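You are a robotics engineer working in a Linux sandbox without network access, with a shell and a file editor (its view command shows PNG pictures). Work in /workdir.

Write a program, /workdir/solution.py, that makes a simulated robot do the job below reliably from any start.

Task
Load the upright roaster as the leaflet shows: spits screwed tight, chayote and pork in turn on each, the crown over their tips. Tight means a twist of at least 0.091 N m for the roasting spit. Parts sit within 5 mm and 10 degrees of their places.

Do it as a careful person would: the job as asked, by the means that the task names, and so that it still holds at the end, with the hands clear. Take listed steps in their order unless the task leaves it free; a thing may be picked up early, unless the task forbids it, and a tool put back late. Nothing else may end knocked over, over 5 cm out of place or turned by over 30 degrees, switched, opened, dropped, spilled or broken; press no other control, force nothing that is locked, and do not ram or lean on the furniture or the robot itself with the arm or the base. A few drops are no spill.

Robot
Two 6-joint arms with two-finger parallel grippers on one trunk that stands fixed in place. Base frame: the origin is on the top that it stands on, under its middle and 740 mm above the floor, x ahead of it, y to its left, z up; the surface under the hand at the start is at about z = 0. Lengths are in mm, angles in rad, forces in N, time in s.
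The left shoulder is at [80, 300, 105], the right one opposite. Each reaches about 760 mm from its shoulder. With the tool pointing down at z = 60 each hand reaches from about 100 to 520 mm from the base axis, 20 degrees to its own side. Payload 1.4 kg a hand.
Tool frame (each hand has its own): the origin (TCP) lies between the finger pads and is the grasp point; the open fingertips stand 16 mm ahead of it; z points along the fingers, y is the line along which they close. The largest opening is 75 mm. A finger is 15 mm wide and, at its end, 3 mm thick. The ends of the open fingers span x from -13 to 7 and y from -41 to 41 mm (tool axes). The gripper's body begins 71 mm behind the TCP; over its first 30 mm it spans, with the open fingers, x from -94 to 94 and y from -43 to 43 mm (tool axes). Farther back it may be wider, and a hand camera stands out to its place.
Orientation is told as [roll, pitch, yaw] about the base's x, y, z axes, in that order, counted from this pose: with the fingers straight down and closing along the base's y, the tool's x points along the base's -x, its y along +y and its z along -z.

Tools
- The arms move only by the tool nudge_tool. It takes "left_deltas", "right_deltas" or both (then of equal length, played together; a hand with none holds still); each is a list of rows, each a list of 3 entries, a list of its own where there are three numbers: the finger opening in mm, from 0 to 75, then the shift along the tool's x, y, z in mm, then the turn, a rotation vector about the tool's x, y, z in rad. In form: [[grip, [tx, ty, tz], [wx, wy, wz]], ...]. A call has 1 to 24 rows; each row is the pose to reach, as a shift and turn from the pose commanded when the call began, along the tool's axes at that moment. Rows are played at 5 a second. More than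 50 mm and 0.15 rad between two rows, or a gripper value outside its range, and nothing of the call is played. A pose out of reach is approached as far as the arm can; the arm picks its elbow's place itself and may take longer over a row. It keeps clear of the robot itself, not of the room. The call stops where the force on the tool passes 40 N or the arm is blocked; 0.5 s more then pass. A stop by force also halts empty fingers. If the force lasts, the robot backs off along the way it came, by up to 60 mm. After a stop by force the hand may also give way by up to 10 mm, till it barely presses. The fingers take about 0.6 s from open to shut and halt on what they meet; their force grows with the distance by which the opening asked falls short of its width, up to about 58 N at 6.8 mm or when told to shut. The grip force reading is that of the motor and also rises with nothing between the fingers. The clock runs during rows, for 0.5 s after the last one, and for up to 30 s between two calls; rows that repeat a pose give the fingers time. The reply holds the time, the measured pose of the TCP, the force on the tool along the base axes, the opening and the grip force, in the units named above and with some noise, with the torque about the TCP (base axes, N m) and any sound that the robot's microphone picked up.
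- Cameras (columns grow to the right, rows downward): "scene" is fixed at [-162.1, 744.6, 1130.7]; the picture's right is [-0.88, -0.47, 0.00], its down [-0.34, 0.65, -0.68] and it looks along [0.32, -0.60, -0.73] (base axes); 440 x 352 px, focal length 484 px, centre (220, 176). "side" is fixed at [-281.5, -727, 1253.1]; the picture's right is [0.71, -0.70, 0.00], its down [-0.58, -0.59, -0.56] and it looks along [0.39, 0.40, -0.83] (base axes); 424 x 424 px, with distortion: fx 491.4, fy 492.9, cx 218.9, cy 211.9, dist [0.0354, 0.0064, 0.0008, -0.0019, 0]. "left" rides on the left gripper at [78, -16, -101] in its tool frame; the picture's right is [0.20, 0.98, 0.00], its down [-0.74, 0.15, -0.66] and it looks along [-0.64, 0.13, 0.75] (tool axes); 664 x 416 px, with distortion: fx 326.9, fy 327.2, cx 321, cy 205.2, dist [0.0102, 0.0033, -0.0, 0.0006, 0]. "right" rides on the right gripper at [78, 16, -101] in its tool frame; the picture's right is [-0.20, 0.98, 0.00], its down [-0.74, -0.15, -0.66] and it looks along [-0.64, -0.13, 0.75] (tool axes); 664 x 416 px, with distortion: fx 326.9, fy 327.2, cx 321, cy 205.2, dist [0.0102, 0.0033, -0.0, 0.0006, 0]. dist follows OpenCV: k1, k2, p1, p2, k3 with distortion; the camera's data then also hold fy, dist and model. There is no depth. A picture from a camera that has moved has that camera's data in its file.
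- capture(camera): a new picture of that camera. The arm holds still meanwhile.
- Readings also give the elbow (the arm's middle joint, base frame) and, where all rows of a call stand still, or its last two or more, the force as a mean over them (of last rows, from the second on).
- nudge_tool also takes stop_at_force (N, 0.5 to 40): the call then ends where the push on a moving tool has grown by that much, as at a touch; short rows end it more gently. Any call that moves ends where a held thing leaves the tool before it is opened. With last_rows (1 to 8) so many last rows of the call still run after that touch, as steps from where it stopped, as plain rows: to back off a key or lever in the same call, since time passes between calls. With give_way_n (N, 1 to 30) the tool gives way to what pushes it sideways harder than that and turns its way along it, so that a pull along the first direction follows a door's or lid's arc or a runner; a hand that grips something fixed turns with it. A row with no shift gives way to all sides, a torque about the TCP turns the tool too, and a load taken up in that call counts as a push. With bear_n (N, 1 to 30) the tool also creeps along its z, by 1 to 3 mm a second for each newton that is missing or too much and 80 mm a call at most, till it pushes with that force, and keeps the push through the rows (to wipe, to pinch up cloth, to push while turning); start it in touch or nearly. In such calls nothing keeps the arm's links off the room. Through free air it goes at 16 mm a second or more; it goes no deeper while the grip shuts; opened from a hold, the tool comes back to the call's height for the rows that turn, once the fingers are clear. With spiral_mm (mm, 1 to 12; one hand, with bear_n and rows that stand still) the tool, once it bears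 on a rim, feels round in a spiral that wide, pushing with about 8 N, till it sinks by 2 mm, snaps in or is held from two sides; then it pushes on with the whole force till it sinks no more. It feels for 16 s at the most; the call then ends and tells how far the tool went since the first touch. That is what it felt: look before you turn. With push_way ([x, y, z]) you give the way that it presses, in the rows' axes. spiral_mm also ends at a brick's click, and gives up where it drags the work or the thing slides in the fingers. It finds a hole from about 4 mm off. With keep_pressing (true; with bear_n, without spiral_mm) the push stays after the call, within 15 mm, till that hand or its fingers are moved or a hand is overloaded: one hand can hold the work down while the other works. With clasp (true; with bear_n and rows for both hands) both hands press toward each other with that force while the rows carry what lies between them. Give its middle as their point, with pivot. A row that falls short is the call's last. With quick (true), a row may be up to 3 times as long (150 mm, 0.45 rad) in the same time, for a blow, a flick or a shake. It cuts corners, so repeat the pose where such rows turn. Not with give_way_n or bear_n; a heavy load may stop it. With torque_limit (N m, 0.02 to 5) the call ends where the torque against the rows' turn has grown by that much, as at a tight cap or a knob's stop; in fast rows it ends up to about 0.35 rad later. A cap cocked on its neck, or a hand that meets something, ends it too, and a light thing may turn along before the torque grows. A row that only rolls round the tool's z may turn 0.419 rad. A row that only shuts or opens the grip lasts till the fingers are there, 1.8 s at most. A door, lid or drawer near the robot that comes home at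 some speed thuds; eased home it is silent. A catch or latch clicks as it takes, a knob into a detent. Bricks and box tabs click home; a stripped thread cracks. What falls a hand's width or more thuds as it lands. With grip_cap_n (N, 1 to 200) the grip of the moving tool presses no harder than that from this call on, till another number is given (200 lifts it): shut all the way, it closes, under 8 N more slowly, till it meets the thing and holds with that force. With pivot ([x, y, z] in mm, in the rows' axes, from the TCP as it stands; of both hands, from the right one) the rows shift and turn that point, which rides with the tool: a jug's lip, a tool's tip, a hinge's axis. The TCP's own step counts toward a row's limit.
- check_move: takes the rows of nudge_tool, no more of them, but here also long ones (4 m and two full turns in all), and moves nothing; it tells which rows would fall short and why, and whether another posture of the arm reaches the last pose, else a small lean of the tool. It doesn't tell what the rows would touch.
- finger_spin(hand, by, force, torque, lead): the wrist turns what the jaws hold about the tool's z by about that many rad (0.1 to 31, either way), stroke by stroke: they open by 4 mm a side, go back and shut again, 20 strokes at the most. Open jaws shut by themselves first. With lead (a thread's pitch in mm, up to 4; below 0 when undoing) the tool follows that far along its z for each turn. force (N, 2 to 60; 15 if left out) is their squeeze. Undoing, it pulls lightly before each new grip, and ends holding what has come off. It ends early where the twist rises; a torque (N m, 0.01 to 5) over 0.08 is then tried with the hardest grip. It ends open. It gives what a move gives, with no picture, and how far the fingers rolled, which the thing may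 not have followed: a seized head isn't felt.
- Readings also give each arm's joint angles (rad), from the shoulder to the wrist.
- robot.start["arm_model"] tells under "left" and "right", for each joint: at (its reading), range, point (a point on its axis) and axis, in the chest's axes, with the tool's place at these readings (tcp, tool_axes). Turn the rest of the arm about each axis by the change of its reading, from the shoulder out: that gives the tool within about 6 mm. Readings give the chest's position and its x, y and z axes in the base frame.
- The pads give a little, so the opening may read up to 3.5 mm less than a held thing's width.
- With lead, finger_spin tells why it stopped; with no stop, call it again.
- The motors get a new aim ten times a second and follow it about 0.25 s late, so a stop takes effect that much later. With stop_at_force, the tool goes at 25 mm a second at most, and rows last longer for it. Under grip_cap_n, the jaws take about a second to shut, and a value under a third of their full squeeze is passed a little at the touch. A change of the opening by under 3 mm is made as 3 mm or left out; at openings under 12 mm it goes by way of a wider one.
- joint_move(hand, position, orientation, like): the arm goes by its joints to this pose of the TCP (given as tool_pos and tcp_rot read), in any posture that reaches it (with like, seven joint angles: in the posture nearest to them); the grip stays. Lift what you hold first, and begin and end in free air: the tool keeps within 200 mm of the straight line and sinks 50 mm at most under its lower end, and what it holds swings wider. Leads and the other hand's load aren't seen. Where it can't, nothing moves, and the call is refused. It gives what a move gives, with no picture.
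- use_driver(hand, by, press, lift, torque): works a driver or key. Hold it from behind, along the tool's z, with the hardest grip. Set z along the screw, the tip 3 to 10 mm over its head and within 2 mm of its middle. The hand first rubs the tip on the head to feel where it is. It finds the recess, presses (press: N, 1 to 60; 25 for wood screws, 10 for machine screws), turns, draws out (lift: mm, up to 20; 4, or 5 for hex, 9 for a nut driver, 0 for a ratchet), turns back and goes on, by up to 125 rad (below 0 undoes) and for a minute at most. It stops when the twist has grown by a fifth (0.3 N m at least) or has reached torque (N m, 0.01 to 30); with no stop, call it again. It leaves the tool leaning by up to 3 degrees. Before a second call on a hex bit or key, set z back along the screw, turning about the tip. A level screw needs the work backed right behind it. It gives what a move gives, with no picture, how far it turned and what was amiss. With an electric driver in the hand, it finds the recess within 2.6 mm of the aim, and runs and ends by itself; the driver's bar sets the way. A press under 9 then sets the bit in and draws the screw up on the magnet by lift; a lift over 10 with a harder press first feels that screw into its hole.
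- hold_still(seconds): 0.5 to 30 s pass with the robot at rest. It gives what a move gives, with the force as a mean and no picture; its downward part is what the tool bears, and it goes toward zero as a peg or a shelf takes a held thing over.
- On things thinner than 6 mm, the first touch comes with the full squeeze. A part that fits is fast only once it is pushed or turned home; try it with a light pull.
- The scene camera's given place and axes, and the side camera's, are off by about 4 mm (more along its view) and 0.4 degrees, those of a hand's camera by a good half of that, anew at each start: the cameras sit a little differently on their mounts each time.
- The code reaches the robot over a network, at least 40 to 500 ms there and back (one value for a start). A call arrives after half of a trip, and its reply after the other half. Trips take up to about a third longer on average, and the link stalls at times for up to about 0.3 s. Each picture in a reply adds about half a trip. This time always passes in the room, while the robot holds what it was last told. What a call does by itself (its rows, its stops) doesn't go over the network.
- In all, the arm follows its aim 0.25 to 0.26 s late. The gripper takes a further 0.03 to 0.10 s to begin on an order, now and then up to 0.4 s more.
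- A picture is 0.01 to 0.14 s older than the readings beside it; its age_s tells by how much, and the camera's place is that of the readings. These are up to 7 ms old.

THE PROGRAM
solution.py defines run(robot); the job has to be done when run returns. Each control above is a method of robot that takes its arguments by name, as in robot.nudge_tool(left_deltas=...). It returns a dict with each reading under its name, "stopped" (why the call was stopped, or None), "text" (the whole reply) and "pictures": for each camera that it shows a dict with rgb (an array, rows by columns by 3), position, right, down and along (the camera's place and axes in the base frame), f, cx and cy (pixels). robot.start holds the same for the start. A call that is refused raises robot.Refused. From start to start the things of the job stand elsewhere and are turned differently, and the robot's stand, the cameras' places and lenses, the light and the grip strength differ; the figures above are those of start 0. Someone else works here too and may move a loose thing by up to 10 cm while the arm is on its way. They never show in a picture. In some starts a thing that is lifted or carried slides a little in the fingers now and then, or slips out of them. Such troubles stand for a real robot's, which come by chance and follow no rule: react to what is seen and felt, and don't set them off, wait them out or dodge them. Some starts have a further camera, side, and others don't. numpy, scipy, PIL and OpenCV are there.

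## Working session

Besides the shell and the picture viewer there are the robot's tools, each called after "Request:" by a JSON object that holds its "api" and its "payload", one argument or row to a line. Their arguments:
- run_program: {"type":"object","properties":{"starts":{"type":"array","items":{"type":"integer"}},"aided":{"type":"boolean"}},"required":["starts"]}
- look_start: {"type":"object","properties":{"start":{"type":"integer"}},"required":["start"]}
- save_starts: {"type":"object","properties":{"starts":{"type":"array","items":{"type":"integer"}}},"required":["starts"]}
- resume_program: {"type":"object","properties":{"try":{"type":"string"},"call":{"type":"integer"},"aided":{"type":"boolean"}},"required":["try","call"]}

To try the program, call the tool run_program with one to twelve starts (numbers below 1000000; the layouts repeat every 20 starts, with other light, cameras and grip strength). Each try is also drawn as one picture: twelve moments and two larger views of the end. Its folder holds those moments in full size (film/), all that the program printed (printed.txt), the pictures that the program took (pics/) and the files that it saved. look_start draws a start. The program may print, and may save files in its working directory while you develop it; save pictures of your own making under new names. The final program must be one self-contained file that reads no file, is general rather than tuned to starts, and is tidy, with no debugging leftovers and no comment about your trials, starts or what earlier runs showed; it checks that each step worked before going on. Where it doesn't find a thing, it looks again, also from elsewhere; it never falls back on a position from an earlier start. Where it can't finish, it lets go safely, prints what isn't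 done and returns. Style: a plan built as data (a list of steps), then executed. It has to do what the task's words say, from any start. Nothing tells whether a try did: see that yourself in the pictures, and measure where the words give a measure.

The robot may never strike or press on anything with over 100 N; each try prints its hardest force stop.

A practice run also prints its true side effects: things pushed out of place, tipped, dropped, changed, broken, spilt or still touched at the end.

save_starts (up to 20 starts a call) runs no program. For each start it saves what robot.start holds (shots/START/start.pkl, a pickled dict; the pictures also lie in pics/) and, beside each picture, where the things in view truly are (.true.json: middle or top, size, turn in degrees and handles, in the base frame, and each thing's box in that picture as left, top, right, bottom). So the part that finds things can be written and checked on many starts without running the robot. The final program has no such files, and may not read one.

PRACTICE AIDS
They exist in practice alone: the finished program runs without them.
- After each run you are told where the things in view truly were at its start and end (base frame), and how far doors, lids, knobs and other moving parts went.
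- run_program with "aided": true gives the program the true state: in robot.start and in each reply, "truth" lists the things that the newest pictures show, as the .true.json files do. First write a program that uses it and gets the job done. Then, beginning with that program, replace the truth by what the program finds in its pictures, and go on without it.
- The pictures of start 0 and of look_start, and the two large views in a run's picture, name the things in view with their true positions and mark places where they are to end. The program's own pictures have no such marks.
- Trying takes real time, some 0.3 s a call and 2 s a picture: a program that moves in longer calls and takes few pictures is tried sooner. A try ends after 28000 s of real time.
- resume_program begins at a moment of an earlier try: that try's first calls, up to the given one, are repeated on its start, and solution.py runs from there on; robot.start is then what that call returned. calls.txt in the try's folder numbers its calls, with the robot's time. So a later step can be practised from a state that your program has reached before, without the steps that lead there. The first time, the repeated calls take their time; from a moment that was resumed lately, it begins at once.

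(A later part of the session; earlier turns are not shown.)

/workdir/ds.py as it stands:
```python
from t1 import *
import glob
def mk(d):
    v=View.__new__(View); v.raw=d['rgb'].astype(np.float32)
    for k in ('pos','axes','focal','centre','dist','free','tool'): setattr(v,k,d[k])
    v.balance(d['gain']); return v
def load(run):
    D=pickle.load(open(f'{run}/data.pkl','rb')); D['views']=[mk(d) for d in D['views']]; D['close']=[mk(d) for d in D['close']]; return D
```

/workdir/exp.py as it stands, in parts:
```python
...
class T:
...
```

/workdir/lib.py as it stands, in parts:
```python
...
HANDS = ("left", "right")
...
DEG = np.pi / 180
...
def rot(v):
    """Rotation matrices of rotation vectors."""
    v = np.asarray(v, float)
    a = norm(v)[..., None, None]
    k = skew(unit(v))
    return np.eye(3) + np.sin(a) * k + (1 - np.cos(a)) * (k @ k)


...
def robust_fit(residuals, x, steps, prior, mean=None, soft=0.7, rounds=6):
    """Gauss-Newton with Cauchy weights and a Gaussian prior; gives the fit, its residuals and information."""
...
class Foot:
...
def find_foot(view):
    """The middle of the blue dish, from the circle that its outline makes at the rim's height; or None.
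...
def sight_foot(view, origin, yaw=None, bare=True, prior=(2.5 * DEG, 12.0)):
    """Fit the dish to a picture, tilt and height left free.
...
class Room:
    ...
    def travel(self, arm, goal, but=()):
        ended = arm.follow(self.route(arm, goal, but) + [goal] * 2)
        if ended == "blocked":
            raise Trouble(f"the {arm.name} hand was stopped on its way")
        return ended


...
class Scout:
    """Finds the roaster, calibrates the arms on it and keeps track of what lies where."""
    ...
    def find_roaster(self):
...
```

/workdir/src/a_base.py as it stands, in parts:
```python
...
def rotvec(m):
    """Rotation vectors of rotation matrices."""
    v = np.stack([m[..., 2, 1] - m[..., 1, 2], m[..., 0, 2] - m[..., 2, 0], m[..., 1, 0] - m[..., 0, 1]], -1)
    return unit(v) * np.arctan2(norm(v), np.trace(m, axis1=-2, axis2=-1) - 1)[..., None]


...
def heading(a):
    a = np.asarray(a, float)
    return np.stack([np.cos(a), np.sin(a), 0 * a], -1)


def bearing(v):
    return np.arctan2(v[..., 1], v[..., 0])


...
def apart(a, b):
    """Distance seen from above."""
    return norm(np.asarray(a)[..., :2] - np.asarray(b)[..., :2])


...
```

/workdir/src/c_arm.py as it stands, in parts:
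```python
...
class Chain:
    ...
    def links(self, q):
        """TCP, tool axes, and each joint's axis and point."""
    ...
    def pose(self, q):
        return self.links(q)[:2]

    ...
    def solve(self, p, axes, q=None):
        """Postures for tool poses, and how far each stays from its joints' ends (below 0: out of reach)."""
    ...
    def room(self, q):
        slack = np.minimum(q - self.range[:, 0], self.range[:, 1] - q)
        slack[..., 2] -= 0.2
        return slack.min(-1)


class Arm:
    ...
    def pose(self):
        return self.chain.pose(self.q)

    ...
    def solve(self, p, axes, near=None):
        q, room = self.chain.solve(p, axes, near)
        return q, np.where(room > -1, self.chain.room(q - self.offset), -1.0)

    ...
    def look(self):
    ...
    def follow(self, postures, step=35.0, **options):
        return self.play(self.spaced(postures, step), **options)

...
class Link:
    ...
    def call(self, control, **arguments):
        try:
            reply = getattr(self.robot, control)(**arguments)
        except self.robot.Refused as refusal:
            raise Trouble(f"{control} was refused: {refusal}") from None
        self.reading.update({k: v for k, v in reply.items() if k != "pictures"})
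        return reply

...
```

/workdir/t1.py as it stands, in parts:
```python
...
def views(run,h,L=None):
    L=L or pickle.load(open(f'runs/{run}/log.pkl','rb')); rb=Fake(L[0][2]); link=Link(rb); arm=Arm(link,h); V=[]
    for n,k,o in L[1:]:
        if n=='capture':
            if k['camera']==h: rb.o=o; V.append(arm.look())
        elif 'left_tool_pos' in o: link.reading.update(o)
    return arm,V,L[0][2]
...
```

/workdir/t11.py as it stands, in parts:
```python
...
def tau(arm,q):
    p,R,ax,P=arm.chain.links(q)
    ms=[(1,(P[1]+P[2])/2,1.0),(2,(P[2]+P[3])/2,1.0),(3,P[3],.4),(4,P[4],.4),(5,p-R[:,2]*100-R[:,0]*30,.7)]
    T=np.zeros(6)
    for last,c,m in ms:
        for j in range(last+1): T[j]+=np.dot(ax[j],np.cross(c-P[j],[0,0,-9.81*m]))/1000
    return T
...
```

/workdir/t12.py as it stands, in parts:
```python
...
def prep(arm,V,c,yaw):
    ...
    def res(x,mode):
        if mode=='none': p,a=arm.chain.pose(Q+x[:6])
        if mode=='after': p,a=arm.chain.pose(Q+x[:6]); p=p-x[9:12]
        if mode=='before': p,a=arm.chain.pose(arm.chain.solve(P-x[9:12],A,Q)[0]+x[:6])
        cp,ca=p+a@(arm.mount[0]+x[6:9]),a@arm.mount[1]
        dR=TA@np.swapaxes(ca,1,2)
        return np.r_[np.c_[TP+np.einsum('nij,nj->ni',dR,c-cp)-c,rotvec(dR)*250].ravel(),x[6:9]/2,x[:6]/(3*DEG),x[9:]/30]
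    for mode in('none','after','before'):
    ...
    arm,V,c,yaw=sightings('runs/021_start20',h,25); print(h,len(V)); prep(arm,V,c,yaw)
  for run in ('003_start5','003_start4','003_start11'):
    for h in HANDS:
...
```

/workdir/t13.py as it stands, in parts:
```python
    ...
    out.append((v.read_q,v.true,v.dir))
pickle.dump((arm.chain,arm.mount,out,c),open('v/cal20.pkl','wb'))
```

```bash
cd /workdir; cat > t14.py <<'E'
from t11 import *
np.set_printoptions(precision=1,suppress=True,linewidth=190,formatter={'float':lambda x:'%6.1f'%x})
ch,mount,out,c=pickle.load(open('v/cal20.pkl','rb'))
Q=np.array([o[0] for o in out]); TP=np.array([o[1][0] for o in out]); TA=np.array([o[1][1] for o in out])
P,A,ax,J=ch.links(Q); rad=apart(J[:,4],ch.base)*np.sign(np.sum((J[:,4]-ch.base)*heading(Q[:,0]),1))
def res(x,mode):
    if mode=='after': p,a=ch.pose(Q+x[:6]); p=p-x[9:12]
    if mode=='before': p,a=ch.pose(ch.solve(P-x[9:12],A,Q)[0]+x[:6])
    if mode=='undo':
        p,a=ch.pose(ch.solve(P-x[9:12],A,Q)[0]+x[:6])
    cp,ca=p+a@(mount[0]+x[6:9]),a@mount[1]
    dR=TA@np.swapaxes(ca,1,2)
    return np.c_[TP+np.einsum('nij,nj->ni',dR,c-cp)-c,rotvec(dR)*250]
for mode in('after','before'):
    keep=rad>75
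    f=lambda x:np.r_[res(x,mode)[keep].ravel(),x[6:9]/2,x[:6]/(3*DEG),x[9:]/30]
    x0=np.r_[np.array([.6,-.5,-1.2,-4.4,1,-1.6])*DEG,0,0,0,24,0,0]
    x,r,_=robust_fit(f,x0,np.r_[[.002]*6,[.5]*6],np.full(12,1e3),soft=2.,rounds=12)
    print(mode,np.median(abs(r)),x[:6]/DEG,x[6:],'home',ch.pose(ch.at+x[:6])[0]-ch.pose(ch.at)[0])
    if mode=='after': R0=res(x,mode)
    else: R1=res(x,mode)
for i in np.argsort(rad): print(i,'%4.0f'%rad[i],R0[i],R1[i])
E
python3 t14.py
```

```text
after 0.8967179686015516 [   0.2    0.1    0.4   -6.6    0.6   -2.0] [   2.3   -1.4    0.3   27.8   -1.8   -8.4] home [  26.2   -2.1   -6.1]
before 1.1971359580394676 [   0.5   -0.7   -0.3   -5.1    0.8   -1.7] [   2.9   -0.7   -0.8   21.6   -0.9   -2.8] home [  22.4   -0.3    2.3]
37   63 [  51.1  -20.5   38.0   -1.9  -31.3   -7.1] [  68.6  -21.5   65.3   -4.4  -48.5   -9.3]
26   63 [  21.7  -37.7   -1.0  -12.4   -3.3  -10.5] [  42.1  -38.4   23.6  -15.5  -20.5  -12.1]
29   79 [   4.0   12.3    8.5   13.3   -6.5    5.4] [  14.4    7.4   20.9    6.4  -16.6    4.0]
34   81 [   8.0    1.1    6.1    9.6   -6.4   -0.4] [  18.0   -3.7   18.1    2.7  -16.1   -1.7]
10   81 [  15.4  -23.4    1.7   -0.7   -6.1  -11.3] [  27.1  -29.0   13.8   -8.0  -15.5  -12.3]
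4   83 [  -1.3    4.1    3.6    7.1    0.2   -0.5] [   1.6   -2.4    4.0    1.2   -1.4   -0.5]
7   87 [   4.0   -8.9    0.6   10.0    2.6  -14.2] [  12.9  -15.6    7.3    2.8   -4.0  -14.7]
30   91 [   0.8    5.5    3.8    9.5   -4.0    2.8] [   6.4    1.1    9.6    2.6   -9.6    2.2]
33   97 [  -0.6    2.7    0.9    8.2   -1.9    0.4] [   2.8   -0.8    4.4    2.1   -5.4    0.2]
31  102 [   0.1    2.0    1.7    6.5   -3.6    0.6] [   2.0   -0.7    3.9    1.2   -5.8    0.5]
32  113 [  -0.3    0.9    1.1    4.2   -3.5   -0.3] [  -0.4    0.2    2.3    1.3   -4.0   -0.2]
20  115 [  -1.3    2.3    2.3    5.5   -2.7    0.0] [   0.2    0.6    3.6    1.6   -3.7    0.0]
21  139 [  -0.2   -0.3   -0.6    3.9   -1.8    0.7] [   0.1   -1.0    1.7    0.1   -3.7    0.6]
23  157 [   2.5   -2.5    0.6   -0.8   -4.9    0.9] [   3.1   -1.3    7.1   -2.9   -8.9   -0.3]
15  168 [  -1.4    1.2   -0.7   -0.5   -0.2   -0.4] [  -0.3    1.7    0.8   -0.1   -0.5   -0.2]
17  168 [   0.2   -1.0   -2.0    1.6   -0.5   -1.4] [  -1.2    0.4   -0.6    1.5   -0.7   -1.3]
1  175 [   1.4    0.3   -0.3   -0.4    0.6   -0.7] [  -0.3    0.5    1.0    0.2   -0.1   -0.7]
2  183 [  -0.0    0.2   -0.1   -0.1    1.6   -0.3] [   0.0    0.2    0.4    0.2    1.2   -0.2]
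3  185 [   0.8   -0.5   -1.1    0.7    2.3   -0.2] [  -0.8   -1.2   -1.5   -0.4    2.1   -0.0]
6  188 [  -0.1   -0.7   -1.9    0.0    1.6   -0.9] [  -0.2   -2.1   -0.8   -2.8    0.2   -0.9]
11  192 [  -0.7   -0.4   -1.7   -0.2   -1.3    2.4] [  -0.5    0.6    0.7   -3.0   -3.3    2.0]
9  218 [  -1.4   -0.7   -2.4   -0.5    0.0   -0.5] [  -1.1   -0.5   -1.1   -2.9   -1.2   -0.5]
16  221 [   0.6    0.2   -0.4   -1.0   -0.1   -0.8] [   1.3    0.9    2.0    0.6   -1.8   -1.3]
25  226 [  -2.1   -3.1   -1.6   -2.4    0.2   -0.3] [  -1.2   -1.7    0.7   -4.6   -1.7   -0.5]
8  231 [  -7.1   11.4   -0.5   -0.7   -0.1    9.6] [  -6.6   11.3   -0.9   -2.4   -0.4    9.7]
14  241 [   0.1    0.2   -1.5   -0.4   -0.3   -0.5] [  -1.3    0.9   -1.3   -0.4   -0.6   -0.4]
5  241 [  -1.9   -1.4   -0.2    1.3    1.8    0.7] [  -1.4   -1.3   -1.2    0.1    1.6    0.9]
18  248 [   0.7   -1.1   -0.4    0.2   -1.0   -0.6] [  -0.6    0.6   -0.4    0.7   -1.2   -0.6]
13  248 [  -0.9   -0.3   -0.3   -0.5   -1.2   -0.2] [  -0.8    0.9   -0.9   -1.3   -1.2   -0.0]
0  256 [   2.5   -0.6    0.7   -0.8    1.7    0.9] [   1.7   -0.6    1.7    0.6   -0.2    0.3]
22  268 [  -1.3   -2.7   -1.2   -1.8   -1.6   -1.1] [  -1.7   -0.2   -0.6   -3.6   -2.7   -1.5]
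12  301 [  -1.2   -0.0    0.2   -2.1    0.1    0.4] [  -2.1    2.0   -1.4   -3.3    0.2    0.4]
35  319 [   1.5    0.3    0.8   -2.0    0.8    0.9] [   0.5    0.2   -1.2   -1.5    0.6    0.9]
28  319 [   1.3    0.7    0.7   -1.6    0.7    0.7] [   0.4    0.5   -1.3   -1.1    0.5    0.7]
36  337 [  -0.8   -0.8   -0.2   -1.6    0.4   -0.5] [  -2.4   -0.3   -1.1   -3.2    0.0   -0.9]
27  338 [  -0.2    0.4    0.3   -1.6   -0.5    0.5] [  -1.8    1.0   -0.5   -3.2   -0.9    0.1]
24  366 [   0.2    1.2   -0.4   -1.9   -1.2   -0.2] [  -1.1    1.2   -1.9   -3.3   -1.0   -0.4]
19  372 [   2.1   -5.3    2.1    0.1   -6.2   22.5] [   0.3   -4.0   -0.3    0.7   -6.3   22.4]
```

```bash
cd /workdir; ls runs/022_start20/pics/*right.png | sed -n '2,45p' | xargs -n1 basename | tr '\n' ' '; python3 - <<'E'
import glob,json,cv2,numpy as np
fs=sorted(glob.glob('runs/022_start20/pics/*_right.png'))[1:]
sel=['runs/021_start20/pics/023_right.png',fs[33],'runs/021_start20/pics/020_right.png',fs[30],fs[35],fs[27],fs[39],fs[19]]
for f in sel:
    d=json.load(open(f[:-3]+'json')); print(f[-35:],d['position'],d['along'],d['age_s'])
ims=[cv2.resize(cv2.imread(f),None,fx=.7,fy=.7) for f in sel]
cv2.imwrite('v/a.png',np.vstack([np.hstack(ims[:4]),np.hstack(ims[4:])]))
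E
```

```text
006_right.png 009_right.png 011_right.png 013_right.png 016_right.png 018_right.png 021_right.png 023_right.png 025_right.png 028_right.png 030_right.png 033_right.png 035_right.png 038_right.png 040_right.png 043_right.png 045_right.png 048_right.png 050_right.png 052_right.png 055_right.png 057_right.png 060_right.png 062_right.png 065_right.png 067_right.png 070_right.png 074_right.png 077_right.png 079_right.png 083_right.png 085_right.png 087_right.png 090_right.png 092_right.png 094_right.png 098_right.png 100_right.png 103_right.png 107_right.png runs/021_start20/pics/023_right.png [205.3, -374.4, 196.2] [0.2307, 0.8673, -0.4413] 0.05
runs/022_start20/pics/090_right.png [202.2, -376.1, 195.9] [0.2376, 0.8627, -0.4465] 0.025
runs/021_start20/pics/020_right.png [168.1, -364.6, 227.8] [0.2996, 0.7982, -0.5226] 0.037
runs/022_start20/pics/083_right.png [167.0, -365.3, 226.5] [0.307, 0.8016, -0.513] 0.022
runs/022_start20/pics/094_right.png [170.2, -362.8, 227.5] [0.2844, 0.8037, -0.5227] 0.038
runs/022_start20/pics/074_right.png [142.9, 30.6, 188.3] [0.6861, -0.6496, -0.3275] 0.044
runs/022_start20/pics/107_right.png [19.4, -159.4, 243.6] [0.8613, -0.1867, -0.4724] 0.053
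runs/022_start20/pics/052_right.png [397.8, -339.5, 165.7] [-0.1707, 0.9131, -0.3703] 0.025
```

View /workdir/v/a.png

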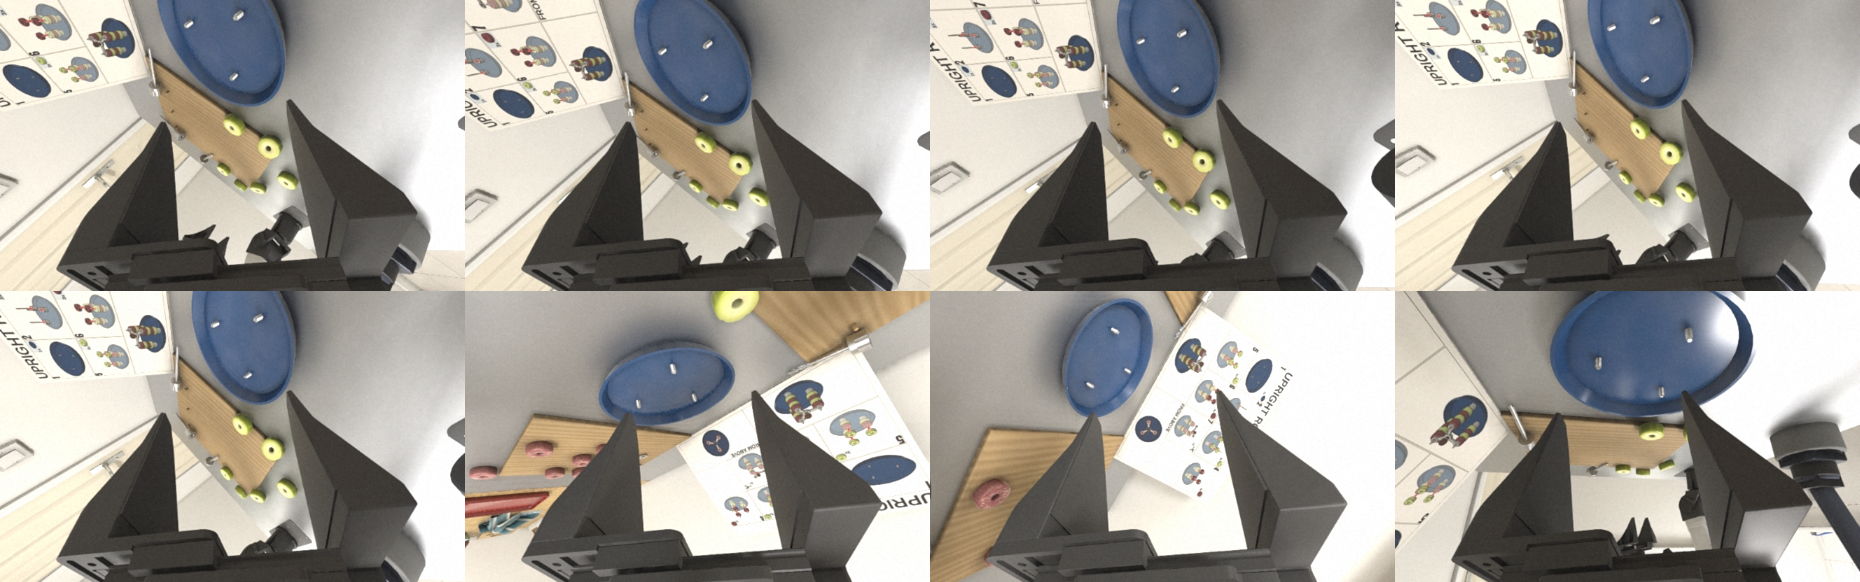

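```bash
cd /workdir; cat > solution.py <<'E'
import sys; sys.path.insert(0,'/workdir')
from exp import *
@guarded
def run(robot):
    S=Scout(robot); S.find_roaster(); arm=S.arms[1]; room=S.room; c=np.array([337,-151,0.]); room.foot=Foot(c)
    Q=np.array([[52.49,-64.11,139.53,68.53,110.89,-69.3],[13.77,-55.58,140.1,61.24,78.26,-92.3],[-0.6,-15.0,116.2,75.0,64.3,-110.9],[6.9,15.5,89.5,82.3,63.0,-102.9],[42.5,-57.2,127.7,69.5,93.3,52.1],[29.2,-20.9,111.4,72.0,92.3,16.6]])*DEG
    for q in Q:
        room.travel(arm,q); print('goal',q/DEG)
        for k in range(4):
            v=arm.look(); s=sight_foot(v,find_foot(v))
            print('  ',S.link.reading['time'],(v.read_q-q)/DEG,s['origin'],rotvec(s['axes'])/DEG,s['studs'])
            if k==1: S.link.call('hold_still',seconds=1.0)
            if k==2: arm.follow(q+arm.SHAKE)
E
```

```text
(no output)
```

Request:
{"api": "run_program", "payload": {
  "starts": [20]
}}

```text
start 20: the program ran to its end; ended at 58 s after 47 calls; force stops 0; side effects: none; picture: runs/023_start20/film.png
truly, at the start (base frame, mm): roaster foot middle [337.0, -151.0, 11.0], turned -86.0 degrees; chayote round middle [229.0, 289.0, 16.0], turned 97.0 degrees; pork round middle [230.0, -384.0, 19.0], turned -176.0 degrees; chayote round middle [292.0, 259.0, 19.0], turned -178.0 degrees; pork round middle [348.0, -377.0, 19.0], turned -114.0 degrees; chayote round middle [185.0, 215.0, 15.0], turned 36.0 degrees; pork round middle [296.0, -528.0, 19.0], turned 178.0 degrees; chayote round middle [289.0, 1.0, 19.0], turned -79.0 degrees; pork round middle [324.0, -440.0, 19.0], turned -90.0 degrees; chayote round middle [214.0, -7.0, 16.0], turned -135.0 degrees; pork round middle [174.0, -543.0, 9.0],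 turned 22.0 degrees; chayote round middle [150.0, 80.0, 9.0], turned 163.0 degrees; pork round middle [355.0, -530.0, 19.0], turned 178.0 degrees; roaster crown middle [474.0, -480.0, 25.0], turned -126.0 degrees; roasting spit middle [357.0, 283.0, 14.0], turned -21.0 degrees; roasting spit middle [495.0, 244.0, 19.0], turned 88.0 degrees
truly, at the end (base frame, mm): roaster foot middle [337.0, -151.0, 11.0], turned -86.0 degrees; chayote round middle [229.0, 289.0, 16.0], turned 97.0 degrees; pork round middle [230.0, -384.0, 19.0], turned -176.0 degrees; chayote round middle [292.0, 259.0, 19.0], turned -178.0 degrees; pork round middle [348.0, -377.0, 19.0], turned -114.0 degrees; chayote round middle [185.0, 215.0, 15.0], turned 36.0 degrees; pork round middle [296.0, -528.0, 19.0], turned 178.0 degrees; chayote round middle [289.0, 1.0, 19.0], turned -79.0 degrees; pork round middle [324.0, -440.0, 19.0], turned -90.0 degrees; chayote round middle [214.0, -7.0, 16.0], turned -135.0 degrees; chayote round middle [150.0, 80.0, 9.0], turned 163.0 degrees; pork round middle [355.0, -530.0, 19.0], turned 178.0 degrees; roaster crown middle [474.0, -480.0, 25.0], turned -126.0 degrees; roasting spit middle [357.0, 283.0, 14.0], turned -21.0 degrees; roasting spit middle [495.0, 244.0, 19.0], turned 88.0 degrees; roasting spit middle [502.0, 23.0, 18.0], turned -87.0 degrees
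64.11 139.53  68.53 110.89 -69.3 ]
   12.9 [-0.23  0.01  0.07 -0.77 -0.6  -0.34] [ 330.43 -186.8   -43.43] [-5.84  5.96  2.43] 3
   12.9 [ 0.07 -0.    0.04 -0.72 -0.58 -0.25] [ 331.88 -189.63  -43.22] [-5.85  5.94  1.91] 3
   15.1 [ 0.07 -0.    0.07 -0.72 -0.57 -0.25] [ 331.98 -189.38  -43.46] [-5.82  5.91  1.9 ] 3
   17.6 [ 1.54 -0.08  0.24 -0.15  0.23  0.9 ] [ 331.78 -190.26  -43.38] [-5.96  5.95  1.77] 2
goal [ 13.77 -55.58 140.1   61.24  78.26 -92.3 ]
   20.3 [ 0.67 -0.63  0.19  0.69  0.72  1.29] [ 339.45 -188.78  -36.58] [-3.    6.17 -0.59] 3
   20.3 [ 0.56 -0.48  0.17  0.61  0.57  1.22] [ 335.7  -182.16  -36.79] [-2.12  6.72 -0.33] 3
   22.4 [ 0.26 -0.47  0.19  0.56  0.49  0.49] [ 323.99 -158.75  -36.33] [-0.67  7.49  2.64] 3
   24.9 [ 0.4  -0.15  0.29 -0.02  0.36  0.57] [ 324.35 -159.92  -35.91] [-0.77  7.49  2.57] 3
goal [  -0.6  -15.   116.2   75.    64.3 -110.9]
   27.6 [-0.04 -0.39  0.6  -0.61  0.57  0.22] [ 321.96 -148.95  -12.35] [1.11 7.08 2.16] 3
   27.6 [-0.04 -0.39  0.6  -0.61  0.57  0.21] [ 321.96 -148.97  -12.33] [1.13 7.08 2.1 ] 3
   29.8 [-0.05 -0.39  0.58 -0.61  0.56  0.21] [ 321.94 -148.93  -12.4 ] [1.12 7.07 2.13] 3
   32.3 [ 0.01 -0.03  0.19 -0.08  0.03  0.13] [ 321.64 -148.82  -12.4 ] [1.06 7.11 2.39] 3
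goal [   6.9   15.5   89.5   82.3   63.  -102.9]
   34.6 [-0.17 -0.4   0.54 -0.43  0.52 -0.52] [ 321.89 -151.85    1.53] [0.03 7.2  2.2 ] 3
   34.6 [-0.17 -0.39  0.53 -0.43  0.52 -0.52] [ 321.88 -151.9     1.53] [0.06 7.21 2.18] 3
   36.7 [-0.18 -0.38  0.49 -0.42  0.52 -0.52] [ 321.86 -151.79    1.45] [0.06 7.23 2.05] 3
   39.2 [ 0.   -0.24  0.26  0.02 -0.04 -0.08] [ 321.61 -151.96    1.07] [0.08 7.15 2.13] 3
goal [ 42.5 -57.2 127.7  69.5  93.3  52.1]
   46.1 [-0.24 -0.07 -0.14  0.63 -0.6  -0.61] [ 329.48 -185.09  -41.  ] [-4.7   5.69  2.77] 3
   46.1 [-0.24 -0.06 -0.14  0.62 -0.56 -0.57] [ 329.61 -185.01  -41.18] [-4.7   5.64  2.78] 3
   48.2 [-0.24 -0.06 -0.14  0.63 -0.56 -0.56] [ 329.39 -185.11  -40.97] [-4.69  5.72  2.72] 3
   50.7 [-0.49 -0.07 -0.1   0.2   0.05 -0.05] [ 329.13 -187.6   -42.05] [-4.86  5.84  2.68] 3
goal [ 29.2 -20.9 111.4  72.   92.3  16.6]
   53.2 [ 0.5  -0.08  0.22 -0.26  0.81  0.74] [ 333.74 -188.38  -20.73] [-1.55  5.86 -1.22] 3
   53.2 [ 0.51 -0.08  0.24 -0.28  0.4   0.6 ] [ 330.66 -180.69  -20.65] [-1.57  5.78  0.37] 3
   55.4 [ 0.2  -0.12  0.18 -0.21  0.31  0.55] [ 325.75 -171.48  -20.09] [-1.44  5.87  2.31] 3
   57.9 [ 0.19  0.09  0.08 -0.14  0.06  0.2 ] [ 326.06 -171.13  -20.33] [-1.5   5.78  2.28] 3
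```

```bash
cd /workdir
cat > t14.py <<'E'
from t12 import *
import t1
np.set_printoptions(precision=1,suppress=True,linewidth=190,formatter={'float':lambda x:'%.1f'%x})
sets=[]
ch,mount,out,c=pickle.load(open('v/cal20.pkl','rb'))
out=[o for i,o in enumerate(out) if i not in(8,19)]
class A_: pass
a=A_(); a.chain=ch; a.mount=mount
sets.append(('20R',a,np.array([o[0] for o in out]),np.array([o[1][0] for o in out]),np.array([o[1][1] for o in out]),c))
import os
if os.path.exists('v/calsets.pkl'): sets+=pickle.load(open('v/calsets.pkl','rb'))
else:
  for run in ('003_start5','003_start4','003_start11'):
    for h in HANDS:
        arm,V,st=t1.views(run,h); ft=[t for t in st['truth'] if 'foot' in t['name']][0]; W=[]; c=np.array(ft['centre'])*[1,1,0]; yaw=(ft['yaw']+90)*DEG
        for v in V:
            c1=find_foot(v)
            if c1 is None: continue
            s=sight_foot(v,c1)
            if s and s['studs']>=2 and s['rim']>60 and s['spread']<.16:
                Rl=v.axes.T@s['axes']; ol=v.axes.T@(s['origin']-v.pos); yy=yaw+np.round((bearing(s['axes'][:,0])-yaw)/(120*DEG))*120*DEG; ca=rot(yy*Z)@Rl.T; W.append((v.read_q,c-ca@ol,ca))
        a=A_(); a.chain=arm.chain; a.mount=arm.mount
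        sets.append((run[9:]+h[0],a,*[np.array(x) for x in zip(*W)],c))
  pickle.dump(sets[1:],open('v/calsets.pkl','wb'))
for name,arm,Q,TP,TA,c in sets:
    ch,mount=arm.chain,arm.mount
    P,A,ax,J=ch.links(Q); rad=apart(J[:,4],ch.base); k=rad>150; Q,TP,TA,P,A=Q[k],TP[k],TA[k],P[k],A[k]
    TAU=np.array([tau(arm,q) for q in Q]); T0=tau(arm,ch.at)
    def res(x,mode):
        q=Q+x[:6]
        if 'flex' in mode: q=q+np.r_[0,x[15:19],0]*(TAU-T0)
        p,a=ch.pose(q); p=p-x[9:12]
        if 'tilt' in mode: B=rot(np.r_[x[12:14],0]); p=ch.base+(p-ch.base)@B.T; a=B@a
        cp,ca=p+a@(mount[0]+x[6:9]),a@mount[1]@rot(x[19:22])
        dR=TA@np.swapaxes(ca,1,2)
        return np.c_[TP+np.einsum('nij,nj->ni',dR,c-cp)-c,rotvec(dR)*250]
    for mode in('','flex','tilt'):
        sg=np.r_[[3*DEG]*6,[2]*3,[30]*3,[1*DEG]*3,[.01]*4,[.3*DEG]*3]
        x,r,_=robust_fit(lambda x:res(x,mode).ravel(),np.zeros(22),sg/500,sg,soft=3.,rounds=12)
        r=r.reshape(-1,6); home=ch.pose(ch.at+x[:6])[0]-ch.pose(ch.at)[0]
        print(name,len(Q),'%-4s'%mode,r.std(0),'off',x[:6]/DEG,'m',x[6:9],'s',x[9:12],'s-home',x[9:12]-home,(x[12:14]/DEG if mode=='tilt' else x[15:19]/DEG if mode=='flex' else ''))
E
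python3 t14.py
```

```text
20R 23      [0.9 0.7 0.7 0.9 0.9 0.7] off [0.2 0.0 -0.7 -5.2 0.5 -1.9] m [2.4 0.9 -1.6] s [25.1 -1.7 -1.1] s-home [0.3 -0.1 -0.7] 
20R 23 flex [0.9 0.8 0.6 0.9 0.9 0.7] off [0.2 0.1 -1.4 -4.7 0.5 -1.9] m [2.3 0.9 -1.0] s [25.8 -1.4 0.6] s-home [0.7 0.2 -1.1] [-0.0 0.3 -0.3 -0.2]
20R 23 tilt [0.8 0.6 0.8 0.7 0.8 0.8] off [0.6 0.1 -0.6 -5.3 0.4 -1.5] m [2.1 0.6 -2.4] s [23.6 0.1 -0.6] s-home [-1.0 -1.3 0.9] [-0.3 -0.4]
5l 23      [1.1 0.8 1.1 0.8 0.8 1.3] off [-1.5 0.4 0.7 0.2 -2.1 -0.7] m [-0.2 -1.5 -1.4] s [3.1 -0.3 -0.7] s-home [6.5 -3.4 3.8] 
5l 23 flex [0.9 0.8 1.0 0.8 0.8 1.3] off [-1.5 0.2 0.6 0.5 -2.1 -0.7] m [-0.2 -1.7 -0.9] s [2.2 0.5 0.8] s-home [6.2 -2.6 3.2] [0.1 0.1 0.3 0.3]
5l 23 tilt [0.7 0.5 0.4 0.5 0.4 0.8] off [-0.6 0.1 0.6 0.3 -3.0 0.6] m [-0.2 -0.3 -2.1] s [-4.5 -6.6 0.7] s-home [-0.9 -0.7 3.1] [1.1 -1.0]
5r 21      [0.5 0.5 0.4 0.4 0.6 0.8] off [-0.6 -0.1 0.0 -1.9 -0.3 -1.0] m [2.0 -0.1 -1.5] s [10.6 -1.7 -0.0] s-home [2.8 1.5 0.8] 
5r 21 flex [0.4 0.5 0.5 0.4 0.5 0.8] off [-0.5 0.1 -0.6 -1.6 -0.3 -0.9] m [2.0 -0.2 0.0] s [11.3 -0.8 0.2] s-home [2.3 2.0 -0.3] [0.0 0.3 0.3 0.1]
5r 21 tilt [0.4 0.5 0.3 0.3 0.5 0.9] off [-0.1 -0.1 0.1 -2.0 -0.7 -0.5] m [1.8 -0.6 -0.7] s [8.8 1.8 -1.4] s-home [0.7 0.9 -0.4] [-0.5 -0.3]
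4l 26      [1.0 0.8 1.0 0.6 0.5 0.8] off [-0.8 0.1 0.5 -0.6 0.1 0.2] m [0.1 0.2 0.6] s [4.6 2.4 -1.5] s-home [3.7 -2.6 1.5] 
4l 26 flex [0.9 0.6 1.0 0.6 0.4 0.8] off [-0.7 -0.1 0.6 -0.6 0.1 0.2] m [0.1 0.3 0.3] s [3.7 2.8 0.1] s-home [3.3 -1.8 2.4] [0.0 -0.5 0.8 -0.3]
4l 26 tilt [0.6 0.5 0.4 0.4 0.4 0.5] off [-0.1 0.4 0.5 -0.7 -0.7 1.1] m [-0.2 0.7 0.0] s [-0.0 -3.2 -0.3] s-home [-1.2 -0.8 4.4] [0.7 -1.0]
4r 27      [0.9 0.6 1.0 0.5 0.6 1.1] off [-1.3 0.2 1.0 -0.9 -1.5 0.5] m [0.4 -0.8 -1.6] s [5.7 -0.2 -2.3] s-home [5.3 2.5 3.1] 
4r 27 flex [0.9 0.6 1.0 0.5 0.5 1.1] off [-1.2 0.3 1.2 -1.2 -1.5 0.5] m [0.5 -0.8 -1.1] s [5.7 0.1 -3.8] s-home [5.1 2.7 2.9] [-0.0 -0.3 0.2 0.5]
4r 27 tilt [0.7 0.6 0.5 0.4 0.5 0.8] off [-0.7 -0.1 1.0 -1.2 -2.7 1.4] m [0.4 -1.4 -1.5] s [0.2 5.8 -4.3] s-home [-1.2 1.3 -0.8] [-1.3 -0.7]
11l 21      [0.9 0.7 0.9 0.9 0.8 1.4] off [-1.4 0.6 0.4 1.6 -2.0 -1.0] m [-4.4 0.1 2.8] s [-2.3 1.4 1.1] s-home [5.5 -1.8 4.0] 
11l 21 flex [0.8 0.7 0.9 0.8 0.7 1.4] off [-1.4 0.4 0.3 1.7 -2.0 -1.0] m [-4.4 0.0 3.6] s [-3.0 2.0 1.8] s-home [5.2 -1.2 3.2] [0.0 0.1 0.4 0.4]
11l 21 tilt [0.8 0.5 0.4 0.6 0.5 1.0] off [-0.6 -0.2 0.4 1.7 -2.7 0.0] m [-4.4 1.2 2.3] s [-8.9 -4.2 1.9] s-home [-0.6 0.4 0.3] [1.3 -0.5]
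11r 21      [0.9 0.9 1.1 0.5 0.8 1.4] off [-1.4 -0.2 0.2 0.3 -0.9 -6.0] m [-3.0 1.3 0.2] s [3.1 -8.2 5.5] s-home [4.9 2.3 4.9] 
11r 21 flex [0.7 0.9 1.1 0.6 0.7 1.4] off [-1.3 0.1 -0.5 0.6 -0.9 -5.9] m [-2.9 1.2 1.5] s [3.6 -7.2 6.1] s-home [4.0 2.5 4.2] [0.0 0.4 0.3 -0.1]
11r 21 tilt [0.5 0.8 0.4 0.4 0.5 1.4] off [-0.4 0.4 -0.4 0.4 -1.7 -4.8] m [-3.4 1.0 2.4] s [-0.6 0.7 4.1] s-home [-0.7 1.7 4.7] [-0.8 -1.0]
```

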